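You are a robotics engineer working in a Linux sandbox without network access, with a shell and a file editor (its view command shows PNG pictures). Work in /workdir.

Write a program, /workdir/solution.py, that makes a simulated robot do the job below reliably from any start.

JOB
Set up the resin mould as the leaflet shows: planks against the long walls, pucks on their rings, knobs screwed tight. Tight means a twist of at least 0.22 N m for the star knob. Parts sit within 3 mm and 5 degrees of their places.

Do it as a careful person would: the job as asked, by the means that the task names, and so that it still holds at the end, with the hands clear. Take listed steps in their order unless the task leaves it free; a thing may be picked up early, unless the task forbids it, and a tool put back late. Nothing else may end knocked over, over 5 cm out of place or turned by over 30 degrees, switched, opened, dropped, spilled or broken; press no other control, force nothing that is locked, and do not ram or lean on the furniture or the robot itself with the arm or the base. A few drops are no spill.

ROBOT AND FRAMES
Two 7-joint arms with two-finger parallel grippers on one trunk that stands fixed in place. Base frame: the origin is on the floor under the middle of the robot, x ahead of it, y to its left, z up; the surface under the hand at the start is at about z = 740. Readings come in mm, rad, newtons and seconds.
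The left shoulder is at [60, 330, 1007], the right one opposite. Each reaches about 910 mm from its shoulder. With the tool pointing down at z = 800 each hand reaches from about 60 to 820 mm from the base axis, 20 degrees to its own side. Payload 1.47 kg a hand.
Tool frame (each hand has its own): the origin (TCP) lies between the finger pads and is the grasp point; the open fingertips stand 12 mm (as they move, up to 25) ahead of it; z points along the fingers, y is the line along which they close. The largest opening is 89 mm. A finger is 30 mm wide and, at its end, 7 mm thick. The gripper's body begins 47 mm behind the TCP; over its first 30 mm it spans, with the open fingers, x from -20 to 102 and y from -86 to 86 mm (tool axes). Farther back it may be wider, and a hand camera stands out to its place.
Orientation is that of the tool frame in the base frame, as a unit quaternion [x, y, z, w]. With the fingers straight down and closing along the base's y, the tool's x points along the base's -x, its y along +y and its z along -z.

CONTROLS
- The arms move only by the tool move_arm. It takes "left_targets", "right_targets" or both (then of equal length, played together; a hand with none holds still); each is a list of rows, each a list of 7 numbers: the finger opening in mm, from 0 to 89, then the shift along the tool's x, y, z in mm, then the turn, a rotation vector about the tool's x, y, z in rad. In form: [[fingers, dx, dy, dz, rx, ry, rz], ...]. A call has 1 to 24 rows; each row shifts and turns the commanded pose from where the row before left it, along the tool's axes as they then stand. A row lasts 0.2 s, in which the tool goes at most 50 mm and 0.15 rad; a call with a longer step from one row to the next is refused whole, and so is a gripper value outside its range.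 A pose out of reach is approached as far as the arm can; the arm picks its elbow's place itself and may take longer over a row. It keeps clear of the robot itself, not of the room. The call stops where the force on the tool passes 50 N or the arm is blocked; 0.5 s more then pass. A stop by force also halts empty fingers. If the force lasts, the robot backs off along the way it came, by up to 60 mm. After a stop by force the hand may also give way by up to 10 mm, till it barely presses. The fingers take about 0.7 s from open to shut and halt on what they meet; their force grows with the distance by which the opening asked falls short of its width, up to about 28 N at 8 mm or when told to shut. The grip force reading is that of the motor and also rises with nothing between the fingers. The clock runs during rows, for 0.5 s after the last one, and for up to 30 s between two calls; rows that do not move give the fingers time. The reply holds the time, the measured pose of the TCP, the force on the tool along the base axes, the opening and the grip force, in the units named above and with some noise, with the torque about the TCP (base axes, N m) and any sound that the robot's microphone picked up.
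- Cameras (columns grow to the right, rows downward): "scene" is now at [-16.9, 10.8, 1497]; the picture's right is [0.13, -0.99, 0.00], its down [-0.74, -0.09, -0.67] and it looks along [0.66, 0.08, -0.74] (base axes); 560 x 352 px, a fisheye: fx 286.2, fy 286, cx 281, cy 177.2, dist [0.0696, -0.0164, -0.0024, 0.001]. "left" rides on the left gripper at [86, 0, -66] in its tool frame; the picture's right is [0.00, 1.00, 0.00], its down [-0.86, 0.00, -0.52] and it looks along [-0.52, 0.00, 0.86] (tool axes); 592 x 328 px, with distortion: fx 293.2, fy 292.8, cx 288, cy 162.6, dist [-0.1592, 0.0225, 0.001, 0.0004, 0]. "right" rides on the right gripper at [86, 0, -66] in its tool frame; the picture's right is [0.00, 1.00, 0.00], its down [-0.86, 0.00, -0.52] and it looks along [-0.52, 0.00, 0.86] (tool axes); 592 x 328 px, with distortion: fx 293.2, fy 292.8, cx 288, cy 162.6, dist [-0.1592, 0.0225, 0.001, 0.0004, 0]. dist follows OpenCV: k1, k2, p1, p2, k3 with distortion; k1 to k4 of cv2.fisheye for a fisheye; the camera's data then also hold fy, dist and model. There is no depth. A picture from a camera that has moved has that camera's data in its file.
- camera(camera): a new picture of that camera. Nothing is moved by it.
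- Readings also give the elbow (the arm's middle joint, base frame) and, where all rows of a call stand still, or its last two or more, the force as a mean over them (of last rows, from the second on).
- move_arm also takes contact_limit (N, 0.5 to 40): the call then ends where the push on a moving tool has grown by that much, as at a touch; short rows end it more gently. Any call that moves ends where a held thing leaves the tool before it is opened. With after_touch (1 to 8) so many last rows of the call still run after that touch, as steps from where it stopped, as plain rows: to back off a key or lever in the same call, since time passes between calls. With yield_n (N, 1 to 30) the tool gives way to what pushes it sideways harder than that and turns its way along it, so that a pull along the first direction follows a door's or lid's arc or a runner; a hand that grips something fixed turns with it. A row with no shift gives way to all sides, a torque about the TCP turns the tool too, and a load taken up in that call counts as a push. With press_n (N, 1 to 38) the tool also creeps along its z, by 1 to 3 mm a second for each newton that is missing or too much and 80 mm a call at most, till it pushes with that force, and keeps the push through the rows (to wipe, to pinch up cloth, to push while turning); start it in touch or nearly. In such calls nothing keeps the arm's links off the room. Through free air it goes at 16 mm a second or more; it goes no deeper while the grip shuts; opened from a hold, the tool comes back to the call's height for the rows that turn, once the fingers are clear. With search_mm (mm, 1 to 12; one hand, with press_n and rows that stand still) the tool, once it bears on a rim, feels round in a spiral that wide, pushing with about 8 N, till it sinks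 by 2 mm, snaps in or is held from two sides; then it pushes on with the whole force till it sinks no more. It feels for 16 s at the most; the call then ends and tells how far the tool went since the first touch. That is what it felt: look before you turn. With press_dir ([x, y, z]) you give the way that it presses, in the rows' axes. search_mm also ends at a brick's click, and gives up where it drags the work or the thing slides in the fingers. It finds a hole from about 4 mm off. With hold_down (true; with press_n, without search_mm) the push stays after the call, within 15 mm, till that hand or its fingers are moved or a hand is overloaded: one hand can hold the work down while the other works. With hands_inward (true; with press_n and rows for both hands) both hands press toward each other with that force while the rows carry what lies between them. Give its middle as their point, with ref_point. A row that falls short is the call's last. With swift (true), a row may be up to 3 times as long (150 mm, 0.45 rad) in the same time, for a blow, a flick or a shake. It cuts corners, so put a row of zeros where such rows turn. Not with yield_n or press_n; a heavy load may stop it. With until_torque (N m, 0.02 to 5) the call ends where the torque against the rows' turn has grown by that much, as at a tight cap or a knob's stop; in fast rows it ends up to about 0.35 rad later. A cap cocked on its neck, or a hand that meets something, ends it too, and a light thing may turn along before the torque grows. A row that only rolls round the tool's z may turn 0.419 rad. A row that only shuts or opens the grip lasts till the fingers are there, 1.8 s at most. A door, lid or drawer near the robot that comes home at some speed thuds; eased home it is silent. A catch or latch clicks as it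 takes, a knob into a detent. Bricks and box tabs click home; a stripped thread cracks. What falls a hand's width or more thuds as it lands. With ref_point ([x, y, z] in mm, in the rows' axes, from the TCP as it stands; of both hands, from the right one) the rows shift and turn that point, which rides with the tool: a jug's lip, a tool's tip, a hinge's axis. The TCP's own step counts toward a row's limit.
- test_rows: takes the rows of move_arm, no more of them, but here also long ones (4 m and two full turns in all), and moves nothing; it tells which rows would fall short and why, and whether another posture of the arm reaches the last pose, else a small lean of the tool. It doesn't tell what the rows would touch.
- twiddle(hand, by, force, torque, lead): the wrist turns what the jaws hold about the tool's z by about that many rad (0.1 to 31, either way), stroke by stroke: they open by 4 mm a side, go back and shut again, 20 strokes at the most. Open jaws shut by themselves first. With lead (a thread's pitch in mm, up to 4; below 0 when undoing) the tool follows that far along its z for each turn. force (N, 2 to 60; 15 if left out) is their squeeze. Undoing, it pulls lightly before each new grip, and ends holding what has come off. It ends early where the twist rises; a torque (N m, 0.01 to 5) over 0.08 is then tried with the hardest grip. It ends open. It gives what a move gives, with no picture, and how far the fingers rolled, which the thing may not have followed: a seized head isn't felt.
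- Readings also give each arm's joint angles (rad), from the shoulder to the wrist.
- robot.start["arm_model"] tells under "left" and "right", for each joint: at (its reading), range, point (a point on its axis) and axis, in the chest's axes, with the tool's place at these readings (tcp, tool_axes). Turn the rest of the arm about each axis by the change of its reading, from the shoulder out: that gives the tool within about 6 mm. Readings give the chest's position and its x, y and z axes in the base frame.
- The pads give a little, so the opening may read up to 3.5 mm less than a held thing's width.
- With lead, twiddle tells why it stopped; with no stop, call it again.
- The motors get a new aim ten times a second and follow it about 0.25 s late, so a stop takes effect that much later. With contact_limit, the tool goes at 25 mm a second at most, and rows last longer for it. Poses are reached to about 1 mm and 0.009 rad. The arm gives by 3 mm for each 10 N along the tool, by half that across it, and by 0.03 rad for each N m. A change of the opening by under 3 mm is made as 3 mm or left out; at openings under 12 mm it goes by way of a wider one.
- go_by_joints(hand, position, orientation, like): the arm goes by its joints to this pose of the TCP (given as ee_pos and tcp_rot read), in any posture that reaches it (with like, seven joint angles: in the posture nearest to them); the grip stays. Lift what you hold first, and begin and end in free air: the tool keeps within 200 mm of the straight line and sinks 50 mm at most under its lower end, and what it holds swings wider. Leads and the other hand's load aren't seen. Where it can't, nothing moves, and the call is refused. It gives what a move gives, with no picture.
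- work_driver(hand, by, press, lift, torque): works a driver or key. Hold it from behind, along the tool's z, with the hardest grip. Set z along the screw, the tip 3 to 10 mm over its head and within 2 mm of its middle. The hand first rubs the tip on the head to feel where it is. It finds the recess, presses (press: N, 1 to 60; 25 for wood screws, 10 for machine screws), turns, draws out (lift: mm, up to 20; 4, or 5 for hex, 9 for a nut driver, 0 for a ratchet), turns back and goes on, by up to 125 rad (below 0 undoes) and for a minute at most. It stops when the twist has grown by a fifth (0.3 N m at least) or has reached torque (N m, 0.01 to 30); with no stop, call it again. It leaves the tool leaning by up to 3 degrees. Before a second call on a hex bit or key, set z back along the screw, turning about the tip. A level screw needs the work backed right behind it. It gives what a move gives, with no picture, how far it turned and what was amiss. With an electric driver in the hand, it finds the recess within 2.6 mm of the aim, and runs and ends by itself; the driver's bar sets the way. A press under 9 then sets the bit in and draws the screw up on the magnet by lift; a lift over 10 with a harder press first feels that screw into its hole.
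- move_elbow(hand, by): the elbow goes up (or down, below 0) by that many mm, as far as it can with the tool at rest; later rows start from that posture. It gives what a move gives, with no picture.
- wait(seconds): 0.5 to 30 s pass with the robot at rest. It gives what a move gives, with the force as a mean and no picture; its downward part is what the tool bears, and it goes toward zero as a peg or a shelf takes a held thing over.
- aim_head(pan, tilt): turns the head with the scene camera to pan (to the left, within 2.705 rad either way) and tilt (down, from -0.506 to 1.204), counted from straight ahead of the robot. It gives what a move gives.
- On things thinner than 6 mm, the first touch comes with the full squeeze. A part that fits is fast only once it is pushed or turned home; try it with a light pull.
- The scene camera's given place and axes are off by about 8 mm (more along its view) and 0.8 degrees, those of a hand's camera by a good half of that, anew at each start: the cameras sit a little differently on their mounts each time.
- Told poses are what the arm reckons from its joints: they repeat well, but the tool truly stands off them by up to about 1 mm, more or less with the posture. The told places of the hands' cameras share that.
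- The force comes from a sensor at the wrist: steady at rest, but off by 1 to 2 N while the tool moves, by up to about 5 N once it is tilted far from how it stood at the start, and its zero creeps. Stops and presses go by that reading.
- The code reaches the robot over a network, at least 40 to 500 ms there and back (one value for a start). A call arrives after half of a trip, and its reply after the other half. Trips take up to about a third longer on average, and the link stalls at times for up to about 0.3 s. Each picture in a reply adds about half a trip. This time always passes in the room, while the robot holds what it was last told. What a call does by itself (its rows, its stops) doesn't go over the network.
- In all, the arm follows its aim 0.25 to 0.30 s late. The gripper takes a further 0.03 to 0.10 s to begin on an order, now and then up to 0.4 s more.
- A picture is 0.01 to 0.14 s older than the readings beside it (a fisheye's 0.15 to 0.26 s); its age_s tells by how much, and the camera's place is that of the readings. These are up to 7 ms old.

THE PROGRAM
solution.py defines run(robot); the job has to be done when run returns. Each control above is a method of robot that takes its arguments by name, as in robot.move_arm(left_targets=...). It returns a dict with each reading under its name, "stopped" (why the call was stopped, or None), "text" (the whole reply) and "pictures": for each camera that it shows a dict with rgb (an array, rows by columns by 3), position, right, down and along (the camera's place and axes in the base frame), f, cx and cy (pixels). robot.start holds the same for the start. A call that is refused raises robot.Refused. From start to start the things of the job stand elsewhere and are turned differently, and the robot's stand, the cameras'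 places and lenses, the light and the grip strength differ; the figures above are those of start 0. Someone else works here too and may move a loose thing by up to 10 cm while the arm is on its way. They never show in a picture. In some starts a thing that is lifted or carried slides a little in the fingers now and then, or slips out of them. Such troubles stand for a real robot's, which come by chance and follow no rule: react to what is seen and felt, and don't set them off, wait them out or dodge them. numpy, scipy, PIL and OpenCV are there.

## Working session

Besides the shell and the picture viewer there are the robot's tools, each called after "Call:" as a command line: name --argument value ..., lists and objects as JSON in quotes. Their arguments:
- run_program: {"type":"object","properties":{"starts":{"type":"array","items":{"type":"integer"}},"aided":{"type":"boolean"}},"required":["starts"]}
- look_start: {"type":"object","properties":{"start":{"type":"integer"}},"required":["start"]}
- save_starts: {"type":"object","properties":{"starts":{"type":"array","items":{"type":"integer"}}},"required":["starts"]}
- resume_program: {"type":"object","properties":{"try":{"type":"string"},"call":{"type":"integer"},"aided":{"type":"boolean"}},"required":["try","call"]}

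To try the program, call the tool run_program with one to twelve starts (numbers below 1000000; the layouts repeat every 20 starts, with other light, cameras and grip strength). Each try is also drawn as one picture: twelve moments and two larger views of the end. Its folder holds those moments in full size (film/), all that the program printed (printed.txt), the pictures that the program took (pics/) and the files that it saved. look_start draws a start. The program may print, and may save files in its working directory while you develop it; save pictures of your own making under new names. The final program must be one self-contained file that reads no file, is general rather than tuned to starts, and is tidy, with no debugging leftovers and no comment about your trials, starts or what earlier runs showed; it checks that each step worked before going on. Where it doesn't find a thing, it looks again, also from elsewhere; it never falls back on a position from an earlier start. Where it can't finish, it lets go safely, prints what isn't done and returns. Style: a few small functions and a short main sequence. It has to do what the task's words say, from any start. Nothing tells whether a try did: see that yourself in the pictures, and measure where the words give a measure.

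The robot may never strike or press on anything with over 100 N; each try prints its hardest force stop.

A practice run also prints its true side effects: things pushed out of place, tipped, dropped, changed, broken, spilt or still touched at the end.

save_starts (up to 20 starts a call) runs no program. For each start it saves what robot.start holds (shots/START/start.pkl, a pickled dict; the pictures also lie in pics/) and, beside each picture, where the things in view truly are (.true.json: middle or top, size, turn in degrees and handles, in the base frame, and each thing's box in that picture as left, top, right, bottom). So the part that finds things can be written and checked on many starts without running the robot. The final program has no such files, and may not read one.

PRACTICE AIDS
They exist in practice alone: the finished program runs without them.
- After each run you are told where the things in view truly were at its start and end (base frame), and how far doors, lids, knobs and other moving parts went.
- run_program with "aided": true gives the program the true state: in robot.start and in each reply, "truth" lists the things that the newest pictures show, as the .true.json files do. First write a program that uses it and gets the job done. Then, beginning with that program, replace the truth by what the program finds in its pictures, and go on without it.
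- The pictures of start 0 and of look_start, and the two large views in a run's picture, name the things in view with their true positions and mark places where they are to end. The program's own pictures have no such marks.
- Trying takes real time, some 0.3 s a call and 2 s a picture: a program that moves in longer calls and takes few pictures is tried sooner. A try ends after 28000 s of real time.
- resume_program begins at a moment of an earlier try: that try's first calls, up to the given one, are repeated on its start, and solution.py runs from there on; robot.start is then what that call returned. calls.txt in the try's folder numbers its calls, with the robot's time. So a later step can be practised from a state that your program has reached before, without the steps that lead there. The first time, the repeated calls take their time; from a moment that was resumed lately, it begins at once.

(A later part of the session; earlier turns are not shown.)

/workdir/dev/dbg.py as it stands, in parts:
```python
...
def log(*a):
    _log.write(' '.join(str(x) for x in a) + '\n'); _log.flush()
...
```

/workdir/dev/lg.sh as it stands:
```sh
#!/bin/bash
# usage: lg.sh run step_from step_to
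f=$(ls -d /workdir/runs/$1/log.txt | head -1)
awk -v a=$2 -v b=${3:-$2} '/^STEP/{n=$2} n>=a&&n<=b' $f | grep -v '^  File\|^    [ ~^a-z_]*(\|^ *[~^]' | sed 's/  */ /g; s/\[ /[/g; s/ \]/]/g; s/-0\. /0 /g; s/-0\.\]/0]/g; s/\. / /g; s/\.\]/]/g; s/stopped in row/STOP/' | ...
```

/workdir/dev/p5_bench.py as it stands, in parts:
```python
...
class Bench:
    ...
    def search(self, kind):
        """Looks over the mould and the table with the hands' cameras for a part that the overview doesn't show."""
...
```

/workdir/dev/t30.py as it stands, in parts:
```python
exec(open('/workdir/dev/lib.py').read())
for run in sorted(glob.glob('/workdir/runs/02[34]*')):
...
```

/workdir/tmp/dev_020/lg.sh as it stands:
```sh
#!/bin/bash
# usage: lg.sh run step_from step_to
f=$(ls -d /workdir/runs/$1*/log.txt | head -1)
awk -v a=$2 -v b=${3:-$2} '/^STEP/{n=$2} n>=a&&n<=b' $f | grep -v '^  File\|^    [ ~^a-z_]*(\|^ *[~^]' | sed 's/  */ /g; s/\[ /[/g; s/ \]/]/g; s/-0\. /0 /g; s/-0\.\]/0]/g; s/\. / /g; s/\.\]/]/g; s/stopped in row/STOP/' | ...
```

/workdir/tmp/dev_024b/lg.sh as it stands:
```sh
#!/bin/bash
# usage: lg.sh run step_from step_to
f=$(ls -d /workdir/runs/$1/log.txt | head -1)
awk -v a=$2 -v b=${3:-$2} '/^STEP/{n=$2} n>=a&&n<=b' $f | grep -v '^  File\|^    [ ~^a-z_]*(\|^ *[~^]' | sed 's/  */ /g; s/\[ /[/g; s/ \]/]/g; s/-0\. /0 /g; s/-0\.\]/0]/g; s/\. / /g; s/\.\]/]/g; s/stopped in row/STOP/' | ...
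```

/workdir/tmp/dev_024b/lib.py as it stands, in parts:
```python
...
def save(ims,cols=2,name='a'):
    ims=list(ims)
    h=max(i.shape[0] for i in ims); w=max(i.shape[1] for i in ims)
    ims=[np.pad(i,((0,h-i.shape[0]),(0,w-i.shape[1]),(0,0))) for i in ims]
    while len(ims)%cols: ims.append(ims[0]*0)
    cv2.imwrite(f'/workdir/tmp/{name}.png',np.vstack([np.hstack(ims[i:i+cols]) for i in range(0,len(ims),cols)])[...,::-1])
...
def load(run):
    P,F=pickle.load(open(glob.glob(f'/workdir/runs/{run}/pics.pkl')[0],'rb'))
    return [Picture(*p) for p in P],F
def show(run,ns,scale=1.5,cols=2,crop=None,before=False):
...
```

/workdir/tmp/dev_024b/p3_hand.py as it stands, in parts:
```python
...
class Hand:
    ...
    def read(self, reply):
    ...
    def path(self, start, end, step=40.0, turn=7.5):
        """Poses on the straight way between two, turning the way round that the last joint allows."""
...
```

```bash
cd /workdir; python3 - <<'EOF'
exec(open('/workdir/dev/lib.py').read())
for r,a,b in ('025_start49',35,46),('025_start42',41,63):
    T=pickle.load(open(f'runs/{r}/truth.pkl','rb'))
    for n,L in T:
        if a<=n<=b:
            o=' '.join('%s%s/%d'%(t['name'][0],str([int(v) for v in t['centre']]).replace(' ',''),t['tilt']) for t in L if ('wall' in t['name'] or 'dark' in t['name']) and t['centre'][2]>765)
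            if o and n in (37,38,42,43,44,45,59,60,61,62,63): print(n,o)
P,F=load('025_start49'); Q,F=load('025_start42')
save([cv2.resize(p.data['rgb'],None,fx=1.3,fy=1.3,interpolation=cv2.INTER_CUBIC) for p in (P[37],P[38],Q[43],Q[44])],2)
EOF
dev/lg.sh 025_start42 5 | tail -22; dev/lg.sh 025_start42 7 | grep -n "base\|align\|check"
```

```text
37 l[566,15,773]/0 s[629,-118,773]/0 l[717,-1,773]/0 s[655,132,773]/0 d[667,5,845]/0
38 l[566,15,773]/0 s[628,-118,773]/0 l[720,-1,774]/10 s[655,132,773]/0 d[685,2,768]/0
42 l[566,15,773]/0 s[628,-118,773]/0 l[720,-1,774]/10 s[655,132,773]/0 d[685,2,768]/0
43 l[566,14,773]/0 s[628,-119,773]/0 l[717,-1,773]/0 s[655,132,773]/0 d[685,2,768]/0
44 l[566,14,773]/0 s[628,-119,773]/0 l[717,-1,773]/0 s[655,132,773]/0 d[685,2,768]/0
45 l[566,14,773]/0 s[628,-119,773]/0 l[717,-1,773]/0 s[655,132,773]/0 d[685,2,768]/0
42 l[767,48,773]/0 s[705,181,773]/0 l[616,64,773]/0 s[679,-70,773]/0
43 l[767,48,773]/0 s[705,181,773]/0 l[616,64,773]/0 s[679,-70,773]/0 d[719,53,847]/0
44 l[770,48,774]/11 s[705,182,773]/0 l[616,64,773]/0 s[678,-70,773]/0 d[735,51,768]/0
45 l[770,48,774]/11 s[705,182,773]/0 l[616,64,773]/0 s[678,-70,773]/0 d[735,51,768]/0
59 l[770,48,774]/9 s[705,181,773]/0 l[616,63,773]/0 s[678,-70,773]/0 d[735,51,768]/0
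60 l[767,48,773]/0 s[705,181,773]/0 l[616,63,773]/0 s[678,-70,773]/0 d[735,51,768]/0
61 l[767,48,773]/0 s[705,181,773]/0 l[616,63,773]/0 s[678,-70,773]/0 d[735,51,768]/0
62 l[767,48,773]/0 s[705,181,773]/0 l[616,63,773]/0 s[678,-70,773]/0 d[735,51,768]/0
63 l[767,48,773]/0 s[705,181,773]/0 l[616,63,773]/0 s[678,-70,773]/0 d[735,51,768]/0
 233 l 37 [27 2.7 124.2 -90 -9.9 0] err [0.5 -0.9 -0.6 0.2 0.1 0] F [-0.7 0 -2.3] T [-4 -10 1] w 51.8 
 align 43 dark plank [0.3 -0.2 0.1 -0.1 0 0] 0.7 
 align 43 dark plank [0.5 -0.3 4.6 -0.1 -1.8 0.3] 0.69 
 base 43 [0.4 1.1 0.1] 0.86 0.86 True
 236 l 2 [26.8 5.4 90.3 -89.9 -7.9 0] err [-0.5 -0.1 0.8 -0.1 0.2 0.1] F [-0.8 0.7 -2.6] T [-13 -11 0] w 51.8 
 237 l 5 [26.8 5.4 79.3 -89.9 -7.9 0] err [0.6 0.1 0.6 -0.1 -0.4 -0.2] F [-0.5 0 -2.5] T [-3 -7 0] w 51.8 
 238 l 4 [26.8 0.4 79.3 -89.9 -7.9 0] err [0.3 -0.1 -1 -0.1 0.1 -0.1] F [-0.6 0.4 -2.5] T [-9 -9 -1] w 51.8 
 239 l 4 [26.8 1.4 75.1 -89.9 -9.9 0] err [-0.2 -0.7 0.3 0 0 0.2] F [-0.5 0.4 -2.5] T [-8 -8 -1] w 51.8 
 240 l 1 [26.8 2.4 75.1 -89.9 -9.9 0] err [-0.9 0.8 0.2 0.1 0.1 -0.3] F [-1.1 0.6 -2.4] T [-13 -15 1] w 51.8 
 241 l 6 [26.8 2.4 53.1 -89.9 -9.9 0] err [1.1 -0.2 -0.5 0.1 0.2 0.1] F [-0.5 0.5 -2.4] T [-10 -7 -1] w 51.8 
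 242 l 9 [27.9 2.2 52.6 -89.9 -9.7 0.1] err [0.2 -0.2 -7.8 0 -0.2 0.1] F [-1.1 0 2.9] T [1 -1 -1] w 51.8 
 243 l 1 [28.2 2 44.8 -89.9 -9.9 0.2] err [-0.1 0.1 0 -0.2 0 0] F [-0.9 0.1 -0.8] T [-5 -14 1] w 58.7 
 244 l 4 [26.8 2.4 124.1 -89.9 -9.9 0] err [-1.3 -0.4 -5.4 -0.1 0 0.1] F [-1.3 0.3 -1.7] T [-9 -17 2] w 58.3 [0.1 1 0.4 0.9 -0.2 1.2 -1.2]
 245 l 1 [-8.5 4.2 136 -90 -10 0] err [0.8 -0.2 0.7 0.1 0.1 -0.2] F [-0.6 0.3 -1.2] T [-7 -9 0] w 0.0 
 246 l 4 [-8.5 4.2 71 -90 -10 0] err [0.3 0.3 0.4 0.1 0.1 -0.2] F [-0.8 0.6 -0.9] T [-12 -12 1] w 0.0 
 247 l 6 [-8.5 4.2 57 -90 -10 0] err [0.3 0.6 -0.5 0 -0.3 0.5] F [-0.7 0.3 -0.7] T [-7 -11 0] w 0.0 
 248 l 9 [12.3 4.2 57 -90 -10 0] err [-0.7 -0.7 -0.5 0 0.1 -0.5] F [-3.5 1.8 -0.2] T [-13 -10 -2] w 0.0 
 249 l 1 [8 4.2 57 -90 -10 0] err [0.4 0 -0.5 0 0.2 0.1] F [-0.9 0.3 -1.2] T [-7 -13 0] w 0.0 
 250 l 4 [8 4.2 136 -90 -10 0] err [-0.9 -0.2 0.3 0 0.2 0.1] F [-0.8 0.3 -1] T [-8 -11 -1] w 0.0 
 base 44 [-0.3 -0.3 0] 0.78 0.78 True
 align 44 dark plank [-0.1 -0.4 -0.3 0 0.1 0] 0.72 
check dark plank [-0.1 -0.4 -0.3 0 0.1 0] 0.72
1:STEP 7 bow tie [0 0] call 286 base [691.9 56.6 -5.8]
20: base 53 [-0.8 -0.3 -0.4] 0.83 0.84 True
21:STEP 7 bow tie [0 0] call 305 base [691.1 56.3 -6.2]
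49: align 59 bow tie [-0.7 -0.1 -0.1 0 0 0] 0.78 
50: align 59 bow tie [-0.9 -0.1 3.6 0.1 0.1 0.1] 0.78 
51: base 59 [0.2 -0.3 0.4] 0.72 0.72 True
63: base 60 [0.2 0.5 0] 0.72 0.72 True
64: align 60 bow tie [-0.1 -0.5 -0.3 0.2 -0.1 0] 0.94 
65:check bow tie [-0.1 -0.5 -0.3 0.2 -0.1 0] 0.94
```

View /workdir/tmp/a.png

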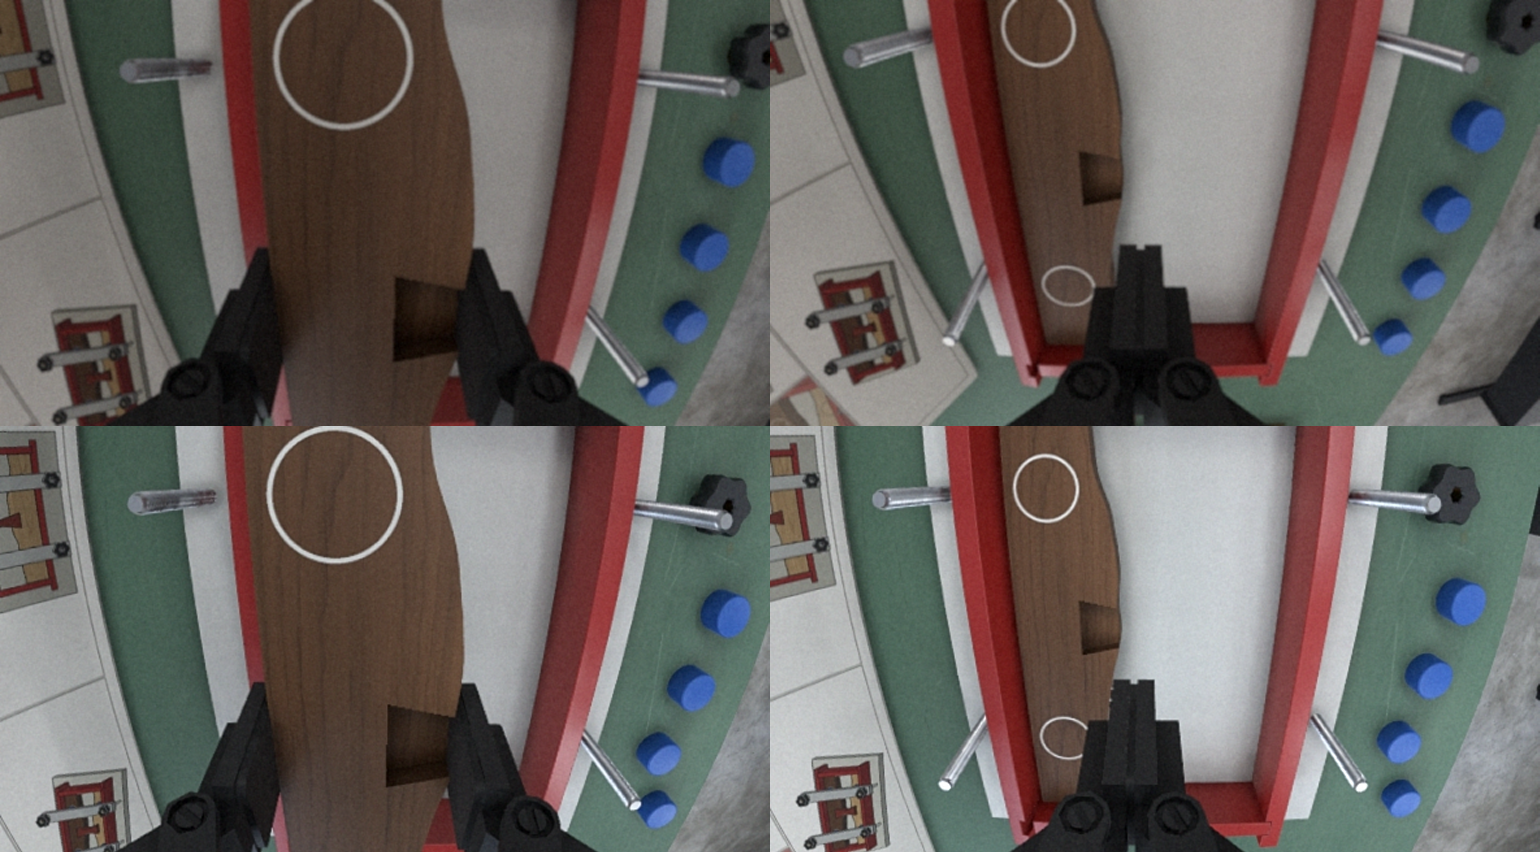

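```bash
cd /workdir; dev/lg.sh 025_start42 12 | grep -v "^ [0-9]* [lr] " | sed -n '8,40p' | cut -c1-140; dev/lg.sh 025_start48 12 | grep -v "^ [0-9]* [lr] " | sed -n '5,28p' | cut -c1-140
```

```text
 way left cost 1.9 grasp [28.3 0 29 0 -10 0] goal [0 68 55 0 0 0] slack 34 59 40.0 True
LOST clamp_bar -25.0 73.0 126.0
TROUBLE staged drop of the clamp bar
DO recover
TRUE clamp bar [590.0, 170.0, 788.0] 128.0 tilt 25 rel [-113 103 48]
 base 86 [-0.7 -0.1 -0.3] 0.83 0.84 True
STEP 12 clamp bar [0 68] call 485 base [690.9 56.1 -6.3]
 way right cost 6.3 grasp [28.3 0 29 0 -10 0] goal [-200 120 0 90 0 0] slack 53 40 40.0 False
 refine 89 clamp bar [47.5 -213.7 0 7.2] moved [-3.4 0.4 0.9] 1.0
 way right cost 4.7 grasp [28.3 0 29 0 -10 0] goal [-200 120 0 90 0 0] slack 56 40 40.0 False
 way left cost 3.0 grasp [28.3 0 29 0 -10 0] goal [0 68 55 0 0 0] slack 34 59 40.0 True
 refine 91 clamp bar [-211.2 122 0 96] moved [2 11.2 6] 0.7
 refine 91 clamp bar [-211.2 122 0 96] moved [-3.7 -2.7 0.1] 0.71
 refine 91 clamp bar [-206.4 123 6 96 -0.4 -29.8] moved [0.8 -5.5 0.2] 0.96
 way right cost 6.3 grasp [32 0 26.8 0 0 0] goal [-200 120 0 -90 0 0] slack 38 35 40.0 False
 refine 93 clamp bar [-206.3 121.4 6 96] moved [-1.7 0 0] 0.8
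 way right cost 5.0 grasp [32 0 26.8 0 0 0] goal [-200 120 0 -90 0 0] slack 37 35 40.0 False
TROUBLE the fingers met something on their way to the clamp bar
DO recover
TRUE clamp bar [496.0, 201.0, 753.0] 90.0 tilt 30 rel [-210 123 13]
 base 94 [-0.2 0 -0.1] 0.83 0.83 True
STEP 12 clamp bar [0 68] call 526 base [690.7 56.1 -6.4]
 way right cost 7.4 grasp [32 0 26.8 0 0 0] goal [-200 120 0 -90 0 0] slack 37 35 40.0 False
 refine 97 clamp bar [-206.1 121.3 6 96] moved [0.2 -0.1 -0.1] 0.8
 refine 97 clamp bar [-211.6 121.2 0 95.9] moved [3.3 2 0] 0.63
 way right cost 5.1 grasp [32 0 26.8 0 0 0] goal [-200 120 0 -90 0 0] slack 37 35 40.0 False
TROUBLE the fingers met something on their way to the clamp bar
DO recover
 base 98 [-0.1 0 0] 0.83 0.83 True
STEP 12 clamp bar [0 68] call 542 base [690.7 56.1 -6.4]
 way right cost 23.0 grasp [18.7 0 31 0 -30 0] goal [0 68 55 0 0 0] slack 6 6 40.0 True
 refine 101 clamp bar [-206.2 122.9 6.1 96.1] moved [1.6 -0.1 0.1] 0.96
 way right cost 13.8 grasp [32 0 26.8 0 0 0] goal [-20 -360 0 90 0 0] slack 38 61 40.0 False
 refine 75 clamp bar [48.1 -272.4 0 178.4] moved [-1.9 0.2 -0.5] 0.99
 way right cost 1.3 grasp [32 0 26.8 0 0 0] goal [0 68 55 0 0 0] slack 61 48 40.0 True
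LOST clamp_bar 53.0 -83.0 125.0
TROUBLE staged drop of the clamp bar
DO recover
TRUE clamp bar [603.0, -224.0, 763.0] -1.0 tilt 174 rel [32 -175 23]
 base 76 [-0.5 0.3 0.4] 0.83 0.84 True
STEP 12 clamp bar [0 68] call 401 base [590.2 -46 -5.8]
 way right cost 4.3 grasp [32 0 26.8 0 0 0] goal [0 68 55 0 0 0] slack 49 49 40.0 True
 refine 79 star knob [-195.8 -192.6 0 30.5] moved [-0.7 3.8 -20.3] 0.4
 refine 79 clamp bar [-27.8 -207.4 0 6.8] moved [-2.5 0.4 1] 0.7
 refine 79 clamp bar [-27.8 -207.4 0 -173.2] moved [-1.5 -0.5 1.9] 0.7
 refine 79 clamp bar [30.2 -176.2 14.4 4.5 0.4 5.3] moved [-1.6 3.7 -1.3] 0.67
 refine 79 clamp bar [13.6 -201.4 23.8 6.6 3.3 0] moved [-2.6 0.4 -1.3] 0.51
 refine 79 clamp bar [30.6 -182.3 27.3 5.4 4.5 -12] moved [-5.2 17.7 -2.5] 0.35
 refine 79 clamp bar [54.1 -194.2 76.3 7.2 -8.2 -0.3] moved [0.2 -2.7 -0.8] 0.53
 way right cost 3.3 grasp [32 0 26.8 0 0 0] goal [0 68 55 0 0 0] slack 48 49 40.0 True
TROUBLE the fingers met something on their way to the clamp bar
DO recover
 base 80 [-0.2 0.1 0.1] 0.85 0.85 True
STEP 12 clamp bar [0 68] call 417 base [590 -45.9 -5.7]
 way right cost 0.0 grasp [0 0 38.3 0 0 0] goal [45.5 -197.6 0 4.7 0 0] slack 60 60 0.0 True
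 refine 83 clamp bar [288.7 -185.5 0 171.9] moved [0 0 0] 0.0
 refine 83 clamp bar [38.2 -175.7 0 -175.8] moved [5.5 -7.4 -0.5] 0.49
```

```bash
cd /workdir; python3 - <<'EOF'
exec(open('/workdir/dev/lib.py').read())
P,F=load('025_start42'); Q,F=load('025_start48')
save([cv2.resize(p.data['rgb'],None,fx=1.2,fy=1.2,interpolation=cv2.INTER_CUBIC) for p in (P[86],P[93],Q[78],Q[79])],2)
EOF
```

```text
(no output)
```

View /workdir/tmp/a.png

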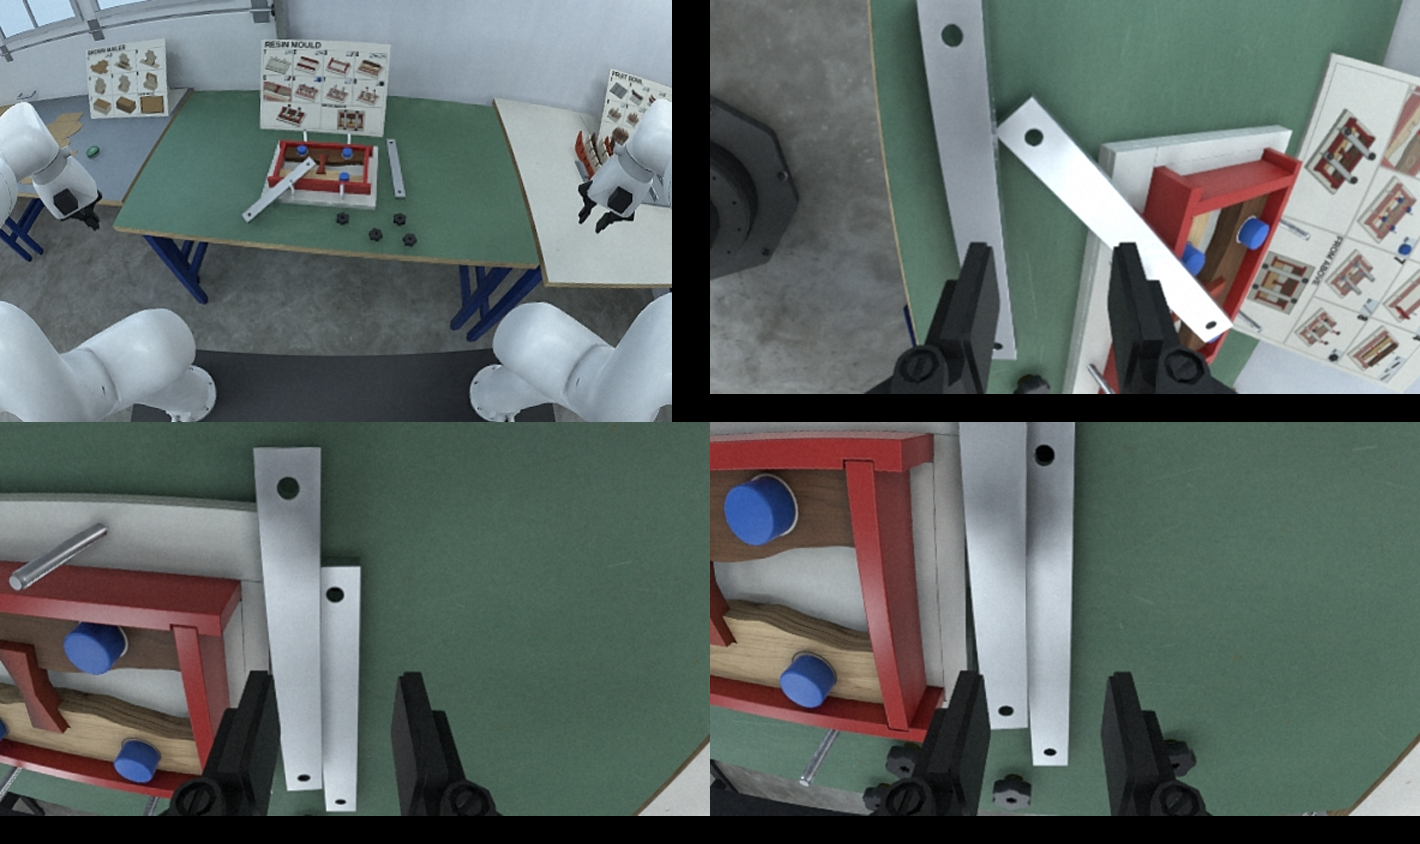

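```bash
cd /workdir; ls runs | wc -l; for d in runs/*; do python3 - $d <<'EOF'
import sys,re,os
f=sys.argv[1]+'/log.txt'
if os.path.exists(f):
    step=0;o=[];L=open(f).read().split('\n');last=0;pick=0
    for i,l in enumerate(L):
        if l.startswith('STEP'): step=l.split()[1]
        if l.startswith('TROUBLE') and re.search('slipped|stopped on|not in the fingers',l): o.append('%s:%s'%(step,l[12:40]))
        m=re.match(r'\s+align \d+ (.*?) \[(.*?)\]\s+(\S+)',l)
        if m and i and L[i-1].strip().startswith('align') and m.group(1) in L[i-1] and m.group(1)!='base':
            s0=float(L[i-1].split(']')[1].split()[0]); v=[float(x) for x in m.group(2).split()]
            if float(m.group(3))>s0+0.17 and v[2]<6: o.append('%s:slid %s %.0f'%(step,m.group(1),v[2]-4))
    print(sys.argv[1][5:],'n=%s'%step,o)
EOF
done
```

```text
58
009_start0 n=short ['long:slid long wall -4']
010_start0 n=bow []
010_start4 n=short []
011_start0 n=short ['long:slid long wall -4']
011_start4 n=dark ['long:slid long wall -4']
013_start0 n=long []
013_start4 n=short ['long:slid long wall -4']
014_start10 n=0 []
014_start8 n=0 []
015_start10 n=3 []
015_start8 n=3 ['2:slid long wall -4']
016_start10 n=5 ['1:long wall slipped out', '1:slid long wall -4', '3:short wall slipped out', '5:dark plank slipped out']
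016_start8 n=14 ['1:slid long wall -4', '6:slid pale plank -5', '8:slid puck -2', '9:slid puck -2', '10:slid puck -2', '11:slid puck -2', '12:slid clamp bar -5', '13:clamp bar slipped out']
017_start0 n=11 ['2:slid puck -4', '4:slid short wall -6', '10:puck slipped out']
018_start0 n=16 []
019_start0 n=29 []
020_start15 n=14 ['14:slid star knob -4']
020_start2 n=3 ['3:slid short wall -4', '3:short wall slipped out']
020_start7 n=23 ['3:slid short wall -5']
020_start9 n=14 ['14:star knob is not in the fing', '14:star knob is not in the fing', '14:star knob is not in the fing', '14:star knob is not in the fing', '14:star knob is not in the fing']
021_start11 n=2 []
021_start19 n=2 []
022_start16 n=14 ['1:slid long wall -5', '14:star knob slipped out']
022_start18 n=6 ['1:slid lying long wall -0', '2:slid lying long wall -0']
023_start1 n=7 []
023_start12 n=21 ['2:slid long wall -4', '11:right hand was stopped on it']
023_start13 n=21 []
023_start5 n=21 []
024_start21 n=21 []
024_start22 n=23 ['3:short wall slipped out']
024_start23 n=23 []
024_start29 n=21 []
024_start31 n=21 []
024_start34 n=2 ['2:long wall slipped out', '2:long wall slipped out', '2:right hand was stopped on it']
024_start35 n=7 []
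024_start37 n=21 []
025_start40 n=12 ['2:slid long wall -5']
025_start41 n=8 []
025_start42 n=12 []
025_start43 n=17 ['1:long wall slipped out', '13:slid clamp bar -4']
025_start44 n=9 ['6:left hand was stopped on its', '6:pale plank slipped out']
025_start45 n=6 []
025_start46 n=15 ['7:slid bow tie 2']
025_start47 n=9 ['1:long wall slipped out', '2:slid long wall -4']
025_start48 n=12 []
025_start49 n=9 []
```

```bash
cd /workdir; dev/lg.sh 025_start46 15 | grep -v "^ [0-9]* [lr] " | cut -c1-130 | head -64
```

```text
STEP 15 star knob [105 -68] call 687 base [490.6 -143.7 -5.9]
TRUE star knob [602.0, -87.0, 819.0] 74.0 tilt 0 rel [105 68 79]
 way right cost 8.0 grasp [-7.5 0 34.2 0 -20 0] goal [105 -68 69 -80 0 0] slack 23 86 44 True
 refine 129 star knob [-189.2 -266.5 0 47.6] moved [-2.4 2.2 26.7] 0.9
 way right cost 5.0 grasp [-12.3 0 34.8 0 -30 0] goal [105 -68 69 -80 0 0] slack 40 98 44 True
TROUBLE the fingers missed the star knob
DO recover
TRUE flat wax tin [633.0, 741.0, 750.0] -96.0 tilt 0 rel [51 895 10]
 base 130 [-0.7 -0.1 -0.1] 0.83 0.85 True
STEP 15 star knob [105 -68] call 714 base [489.9 -143.7 -6]
 way right cost 8.0 grasp [-7.5 0 34.2 0 -20 0] goal [105 -68 69 -80 0 0] slack 23 86 44 True
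 refine 133 star knob [-187.9 -266.9 0 47.9] moved [-2.4 2.2 26.9] 0.89
 way right cost 5.0 grasp [-12.3 0 34.8 0 -30 0] goal [105 -68 69 -80 0 0] slack 40 98 44 True
TROUBLE the fingers missed the star knob
DO recover
 base 134 [-0.2 0 0] 0.84 0.85 True
STEP 15 star knob [105 -68] call 736 base [489.7 -143.7 -6.1]
 way left cost 20.0 grasp [-8.3 0 48.9 0 -20 0] goal [-170.5 -262.8 0 -68.9 0 0] slack 43 43 0.0 True
 refine 137 star knob [-187.5 -266.8 0 47.5] moved [-2.3 2.4 26.5] 0.89
 way left cost 17.5 grasp [-4.2 0 47.5 0 -10 0] goal [-177.3 -255.7 0 -72.5 0 0] slack 14 20 0.0 True
DO drag
 way left cost 5.0 grasp [-7.5 0 34.2 0 -20 0] goal [105 -68 69 -40 0 0] slack 38 42 44 True
 refine 139 star knob [-176.4 -260.2 0 48] moved [-2.7 -3.7 0.5] 0.9
 way left cost 5.0 grasp [-7.5 0 34.2 0 -20 0] goal [105 -68 69 -40 0 0] slack 39 42 44 True
 align 140 star knob [0.3 0 0 0 0 0] 0.4 
 align 140 star knob [0.7 -0.1 4.3 0 -1.4 0] 0.51 
 base 140 [0.2 -0.6 0.3] 0.8 0.8 True
turned 120 of 120 False
turned 60 of 60 False
turned 120 of 120 False
turned 60 of 60 False
turned 60 of 60 False
turned 60 of 60 False
turned 120 of 120 False
turned 120 of 120 False
turned 119 of 120 False
turned 60 of 60 False
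turned 120 of 120 False
turned 120 of 120 False
turned 120 of 120 False
turned 120 of 120 False
turned 120 of 120 False
turned 120 of 120 False
turned 120 of 120 False
turned 120 of 120 False
turned 120 of 120 False
 base 141 [-1.1 1.3 -1] 0.68 0.7 True
 align 141 star knob [2 -1.2 0 0 0 0] 0.29 
check star knob [2 -1.2 0 0 0 0] 0.29
 base 142 [0 0.2 -0.1] 0.76 0.76 True
 align 142 star knob [1.2 0.8 0 0.1 0 0] 0.22 
check star knob [1.2 0.8 0 0.1 0 0] 0.22
 base 143 [0.1 0 0] 0.75 0.75 True
 align 143 star knob [-0.4 -1.5 0 0.1 0 0] 0.25 
check star knob [-0.4 -1.5 0 0.1 0 0] 0.25
TROUBLE the star knob doesn't sit in its place
DO recover
TRUE star knob [586.0, -223.0, 819.0] -87.0 tilt 0 rel [106 -68 79]
 base 144 [-0.1 -0.2 -0.1] 0.82 0.83 True
STEP 15 star knob [105 -68] call 865 base [488.9 -143.1 -6.9]
 way right cost 1.3 grasp [0 0 30.6 0 0 0] goal [105 -68 69 20 0 0] slack 71 71 44 True
 refine 147 star knob [105.2 -67.5 69 -80.2] moved [0.3 1.4 20] 0.78
 way right cost 0.0 grasp [0 0 30.6 0 0 0] goal [105 -68 69 20 0 0] slack 71 71 44 True
TROUBLE the star knob is stuck
```

```bash
cd /workdir; dev/lg.sh 025_start46 15 | grep -B4 -m2 "TROUBLE the fingers" | cut -c1-150;  dev/lg.sh 025_start46 15 | grep -A12 -m1 "align 140" | cut -c1-150; python3 - <<'EOF'
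exec(open('/workdir/dev/lib.py').read())
show('025_start46',[129,140,141,142],1.3,2)
T=pickle.load(open(f'runs/025_start46/truth.pkl','rb'))
for n,L in T:
    if n in (129,140,141,142,143,144): print(n,[(t['centre'],t['yaw'],t['tilt']) for t in L if 'knob' in t['name']])
EOF
```

```text
 702 r 29 [-185.5 -278.2 131.8 107.6 -30 0] err [-97.6 30.2 60.8 150.5 5.4 4.9] F [0.6 -0.8 -0.3] T [8 9 -1] w 43.7 [0 -1.4 0.4 3 0 1.6 1.9]
 704 r 28 [-185.5 -278.2 66.8 107.6 -30 0] err [-97.6 30.2 125.8 150.5 5.4 4.9] F [0.6 -0.6 -0.3] T [5 9 -1] w 43.7 [0 -1.4 0.4 3 0 1.6 1.9]
 706 r 38 [-185.5 -278.2 34.8 107.6 -30 0] err [-97.6 30.2 157.8 150.5 5.4 4.9] F [0.7 -0.7 -0.2] T [7 10 -2] w 43.7 
 707 r 1 [-283 -248 192.6 -101.8 -24.6 4.9] err [0 0 0 0 0 0] F [0.7 -0.7 -0.3] T [7 10 -2] w 0.0 
TROUBLE the fingers missed the star knob
--
 726 r 32 [-184.1 -278.6 131.8 107.9 -30 0] err [-69.6 21.3 44.3 -164.6 5.6 2.4] F [0.9 -0.8 -0.3] T [8 12 -1] w 43.7 [0.5 -1.7 -0.1 3.2 -0.5 1.7 1.6]
 727 r 22 [-184.1 -278.6 66.8 107.9 -30 0] err [-69 21.4 108.2 -163.2 5.7 2.2] F [0.9 -0.8 -0.3] T [8 12 -1] w 43.7 [0.6 -1.8 -0.1 3.2 -0.5 1.7 1.6]
 729 r 32 [-184.1 -278.6 34.8 107.9 -30 0] err [-63.4 21.3 132.9 -152.3 5.5 1.7] F [0.7 -1 -0.4] T [10 10 1] w 43.7 
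 730 r 1 [-247.5 -257.3 167.7 -44.4 -24.5 1.7] err [0 0 -0.1 0 0 0] F [0.7 -1 -0.4] T [11 10 2] w 0.0 
TROUBLE the fingers missed the star knob
 align 140 star knob [0.3 0 0 0 0 0] 0.4 
 align 140 star knob [0.7 -0.1 4.3 0 -1.4 0] 0.51 
 base 140 [0.2 -0.6 0.3] 0.8 0.8 True
 766 l 2 [99.2 -63.1 120.8 -40 -20 0] err [-0.2 0.8 0.2 -0.3 0 -0.2] F [0.3 -0.7 -1.5] T [4 -1 4] w 32.0 
 767 l 5 [99.2 -63.1 110.8 -40 -20 0] err [0.3 0 2.8 0.3 0 -0.1] F [0 -0.2 -1.5] T [-2 -4 3] w 32.0 STOP 5 (left ha 
 768 l 17 [99.2 -63.1 112.4 -39.7 -20 -0.1] err [-0.6 0.2 0.7 0 -0.1 0.2] F [-0.2 -0.7 -1.9] T [4 -10 6] w 32.0 
 769 l 1 [99.2 -63.1 110.8 -40 -20 0] err [0 0.4 -0.6 0.2 0 0.1] F [-0.2 -0.5 -1.2] T [3 -7 4] w 32.0 STOP 1 (left ha 
 770 l 3 [99.2 -63.1 105.8 -40 -20 0] err [0 0.4 4.4 0.1 0 0] F [-0.1 -0.2 -0.9] T [0 -3 0] w 32.0 STOP 3 (left ha 
 771 l 1 [99.3 -62.7 110.2 -39.9 -20 0] err [0 0.1 0 0 0 0] F [0.1 -0.3 -1.2] T [-1 -4 3] w 46.4 
 772 l 2 [95.6 -60.1 103.8 -40 -30 0] err [0.4 -0.6 1.1 -0.4 -0.3 0.1] F [0.5 -0.7 -1] T [1 -1 5] w 46.4 
 773 l 3 [93.5 -72.2 103.8 20 -30 0] err [-0.8 -0.5 -0.4 -0.1 0.2 0] F [-1.1 -0.5 -0.4] T [6 -20 2] w 46.4 
 774 l 1 [92.6 -72.7 103.4 19.9 -29.8 0] err [0.6 0.7 -0.6 0 -0.1 0.1] F [-0.5 -0.1 -0.4] T [5 -11 3] w 32.0 
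 775 l 7 [107.4 -55.8 102.4 -100.1 -29.9 0.2] err [-0.8 -0.2 0.3 0.4 0.1 -0.3] F [-1.8 0.4 0] T [12 0 4] w 32.0 
129 [([-273.0, -654.0, 16.0], 44.0, 90), ([602.0, -87.0, 819.0], 74.0, 0), ([275.0, -390.0, 750.0], -18.0, 0), ([239.0, -481.0, 750.0], -169.0, 0)]
140 [([-273.0, -654.0, 16.0], 44.0, 90), ([602.0, -87.0, 819.0], 74.0, 0), ([586.0, -224.0, 861.0], 14.0, 0), ([239.0, -481.0, 750.0], -169.0, 0)]
141 [([-273.0, -654.0, 16.0], 44.0, 90), ([602.0, -88.0, 819.0], 73.0, 0), ([586.0, -223.0, 819.0], -87.0, 0), ([239.0, -481.0, 750.0], -169.0, 0)]
142 [([-273.0, -654.0, 16.0], 44.0, 90), ([602.0, -88.0, 819.0], 73.0, 0), ([586.0, -223.0, 819.0], -87.0, 0), ([239.0, -481.0, 750.0], -169.0, 0)]
143 [([-273.0, -654.0, 16.0], 44.0, 90), ([602.0, -88.0, 819.0], 73.0, 0), ([586.0, -223.0, 819.0], -87.0, 0), ([239.0, -481.0, 750.0], -169.0, 0)]
144 [([-273.0, -654.0, 16.0], 44.0, 90), ([602.0, -88.0, 819.0], 73.0, 0), ([586.0, -223.0, 819.0], -87.0, 0), ([239.0, -481.0, 750.0], -169.0, 0)]
```

View /workdir/tmp/a.png

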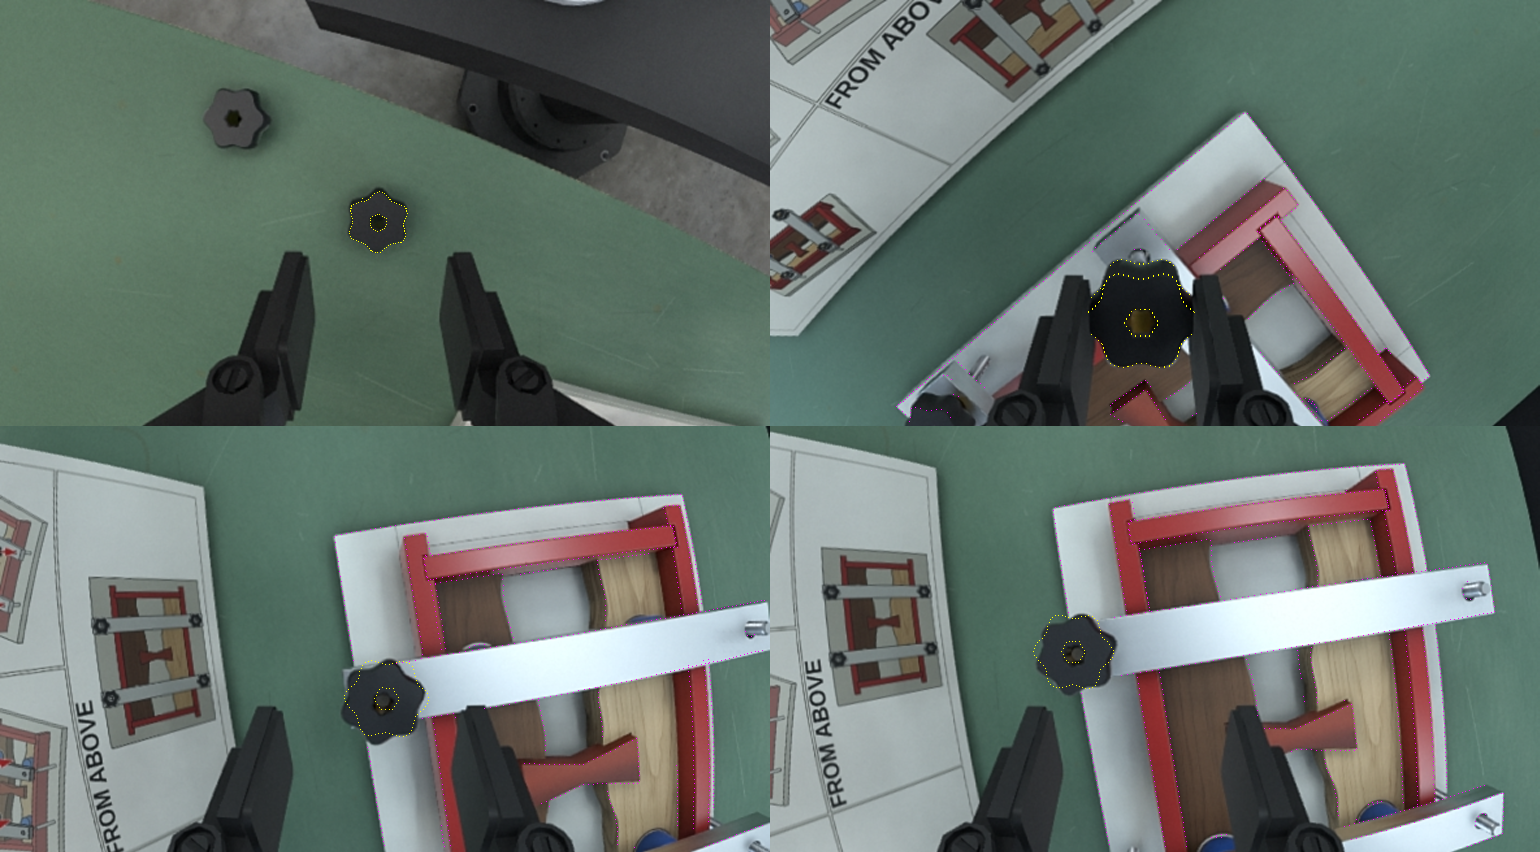

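```bash
cd /workdir; python3 - <<'EOF'
import re,glob,numpy as np
for f in sorted(glob.glob('runs/02[3-5]*/log.txt')):
    step=0;o=[]
    for l in open(f):
        if l.startswith('STEP'): step=l.split()[1]
        m=re.match(r'\s+(\d+) ([lr]) (\d+) \[(.*?)\] err \[(.*?)\].* w [\d.]+ (.*)',l)
        if m and 'stopped' not in m.group(6):
            e=np.array(m.group(5).split(),float); p=np.array(m.group(4).split(),float)
            if p[2]>100 and (np.linalg.norm(e[:3])>9 or np.abs(e[3:]).max()>4): o.append('%s/%s%s z%.0f e%.0f,%.0f'%(step,m.group(1),m.group(2),p[2],np.linalg.norm(e[:3]),np.abs(e[3:]).max()))
    if o: print(f[5:-8],' | '.join(o[:9]))
EOF
```

```text
023_start1 2/117l z158 e18,0 | 2/118l z158 e18,0
024_start21 2/112l z168 e21,0 | 2/113l z168 e21,0 | 14/423r z104 e5,25 | 14/427r z104 e7,22 | 14/431r z102 e5,23 | 14/435r z104 e5,23 | 14/439r z103 e7,24 | 14/443r z104 e6,24 | 14/447r z103 e6,23
024_start22 2/124l z158 e19,0 | 2/125l z158 e18,0
024_start31 2/121l z158 e18,0 | 2/122l z158 e18,0
024_start35 2/106l z159 e38,0 | 2/107l z159 e38,0
025_start41 2/117l z168 e19,0 | 2/118l z168 e19,0
025_start42 2/121l z158 e17,0 | 2/122l z158 e17,0
025_start46 15/700r z132 e119,150 | 15/702r z132 e119,150 | 15/710r z260 e234,73 | 15/724r z132 e124,122 | 15/726r z132 e85,165
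```

```bash
cd /workdir; dev/lg.sh 024_start21 14 | grep -A14 -m1 "^ 421 " | cut -c1-160; dev/lg.sh 025_start46 15 | grep -A16 -m1 "^ 776 " | cut -c1-160; dev/lg.sh 025_start46 15 | grep -A4 -m1 "^ 693 \|^ 692 \|^ 694 " | cut -c1-160
```

```text
 421 r 1 [95.6 60.1 103.8 40 -30 0] err [0.2 0.5 0.1 0.2 0.3 -0.4] F [0.9 -1 1.7] T [7 23 12] w 45.8 
 422 r 1 [95.8 60.6 103.9 40.2 -29.7 -0.4] err [0.2 -0.2 -0.1 -0.1 -0.1 0] F [0.8 -1.3 1.8] T [8 18 10] w 31.8 
 423 r 4 [94.3 72.9 103.6 -25 -29.8 -0.4] err [-4.8 -1.8 0.4 25 0 -0.2] F [-2.7 2.1 1.1] T [-1 15 15] w 31.8 
 424 r 1 [89.6 71.1 104 0 -29.9 -0.7] err [0 0 -0.1 0 0 0] F [1.1 -1 1] T [15 22 7] w 46.5 
turned 40 of 65 False
 425 r 3 [98.8 57.4 103.8 59.8 -30 0] err [1.5 -2.5 -0.5 -0.4 -0.4 0.5] F [-2.6 0.3 1.7] T [3 27 17] w 46.9 
 426 r 1 [100.3 54.9 103.3 59.4 -30.4 0.5] err [-2.6 3.1 1.1 0.5 0.1 0] F [-4.6 3.1 2.4] T [9 33 20] w 35.7 [2.9 -1.7 -1.4 1.2 -1.7 1.2 -0.1]
 427 r 5 [94.5 74.4 104.1 -24.9 -30.3 0.6] err [0.9 -6.8 0 22.2 0.3 0] F [-4.1 1.8 2.1] T [11 30 12] w 31.8 
 428 r 1 [95.4 67.6 104.1 -2.7 -30.1 0.6] err [0 -0.1 0.1 0 0 0] F [1.2 -0.8 1.4] T [13 25 5] w 46.5 
turned 63 of 85 False
 429 r 3 [98.3 57.7 103.8 57.2 -30 0] err [2.5 -2 -1.5 0 -0.3 -0.5] F [1.1 -0.9 1.8] T [3 22 12] w 46.5 
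 430 r 1 [100.8 55.7 102.3 57.2 -30.3 -0.5] err [-0.7 0.5 0.3 0.2 0 0.2] F [-1.3 0.3 1.8] T [4 22 14] w 31.8 
 431 r 5 [92.7 71.2 102.3 -24.8 -30.3 -0.3] err [1.6 -4.5 0 22.9 0 0] F [5.6 4.9 1.4] T [14 38 16] w 31.8 
 432 r 1 [94.2 66.7 102.3 -1.9 -30.4 -0.4] err [0 0 0 0 0 0] F [1 -1 1.1] T [15 21 8] w 45.8 
turned 59 of 82 False
 776 l 1 [106.6 -56.1 102.7 -99.7 -29.8 -0.1] err [1.3 0.1 -0.9 -0.2 0 0] F [0.2 -0.6 -1.7] T [-7 7 1] w 46.4 
turned 120 of 120 False
 777 l 3 [95.6 -60.2 103.8 -39.7 -30 0] err [1.1 1.8 0.1 0 -0.3 0] F [-0.2 -0.3 -1.5] T [-6 -12 5] w 46.4 
 778 l 1 [96.6 -58.4 103.9 -39.7 -30.3 0] err [-1.4 -1.7 -0.4 0 0 -0.3] F [-2.3 -1.8 -0.9] T [-8 -8 4] w 32.0 
 779 l 4 [107 -55.5 103.3 -100.1 -30.3 -0.3] err [-0.3 0.2 0.2 0 0.2 -0.2] F [-1.9 -3.1 -1.3] T [-10 0 3] w 32.0 
 780 l 1 [106.8 -55.3 103.5 -100.1 -30 -0.5] err [0.3 -0.2 -0.1 0.5 0 0] F [0.3 -0.6 -2.1] T [-10 8 0] w 46.4 
turned 60 of 60 False
 781 l 6 [93.5 -72.2 103.8 19.9 -30 0] err [-0.9 0 -0.1 -0.5 0.3 0] F [-0.3 -0.6 -0.3] T [7 -9 6] w 46.4 
 782 l 1 [92.6 -72.2 103.7 19.3 -29.7 0] err [0.4 0.4 -0.1 0.1 -0.1 0.1] F [-0.4 0 -0.3] T [9 -9 6] w 32.0 
 783 l 6 [107.8 -55.7 103.2 -100.4 -29.9 0] err [-1.6 -1.1 0.3 0.2 0.2 -0.2] F [-1.7 -1.5 -1.5] T [8 10 2] w 32.0 
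 784 l 1 [106.2 -56.8 103.5 -100.2 -29.7 -0.2] err [2.1 1.2 -0.1 0 -0.4 0.2] F [0.1 -0.5 -1.7] T [-7 5 0] w 46.4 
turned 120 of 120 False
 785 l 3 [95.6 -60.1 103.8 -39.9 -30 0] err [1.9 2.2 0 -0.1 -0.2 0.4] F [0.8 0.1 -1.4] T [-7 -1 1] w 46.4 
 786 l 1 [97.5 -57.9 103.8 -40 -30.2 0.4] err [-2.5 -2.6 0.1 -0.1 -0.1 -0.2] F [-1 -0.9 -1] T [-1 -6 5] w 32.0 
 787 l 4 [106.5 -55.6 103.7 -100.2 -30.3 0.2] err [-0.7 -0.6 0.3 0.3 0.4 -0.3] F [-1.9 -0.6 -1] T [-9 11 -4] w 32.0 
 788 l 1 [105.8 -56.1 104 -99.9 -29.9 -0.1] err [1 1.2 -0.2 0.1 0 0.1] F [0.4 -0.5 -1.8] T [-8 8 -1] w 46.4 
turned 60 of 60 False
 693 r 18 [-161.3 -311.8 131.2 -159.1 -20 0] err [0.6 0.1 0.7 0.2 -0.2 0.1] F [0.6 -0.8 -0.5] T [8 12 1] w 43.7 
 696 r 2 [-179.1 -265.1 131.2 -159.1 -20 0] err [-1.4 0.3 -0.7 -0.2 0.1 -0.2] F [0.7 -0.7 -0.4] T [8 14 3] w 43.7 
 refine 129 star knob [-189.2 -266.5 0 47.6] moved [-2.4 2.2 26.7] 0.9
 way right cost 5.0 grasp [-12.3 0 34.8 0 -30 0] goal [105 -68 69 -80 0 0] slack 40 98 44 True
 700 r 46 [-185.5 -278.2 131.8 107.6 -30 0] err [-97.6 30.2 60.7 150.1 5.4 4.9] F [0.7 -0.8 -0.3] T [7 10 -1] w 43.7 [0 -1.4 0.4 3 0 1.6 1.9]
```

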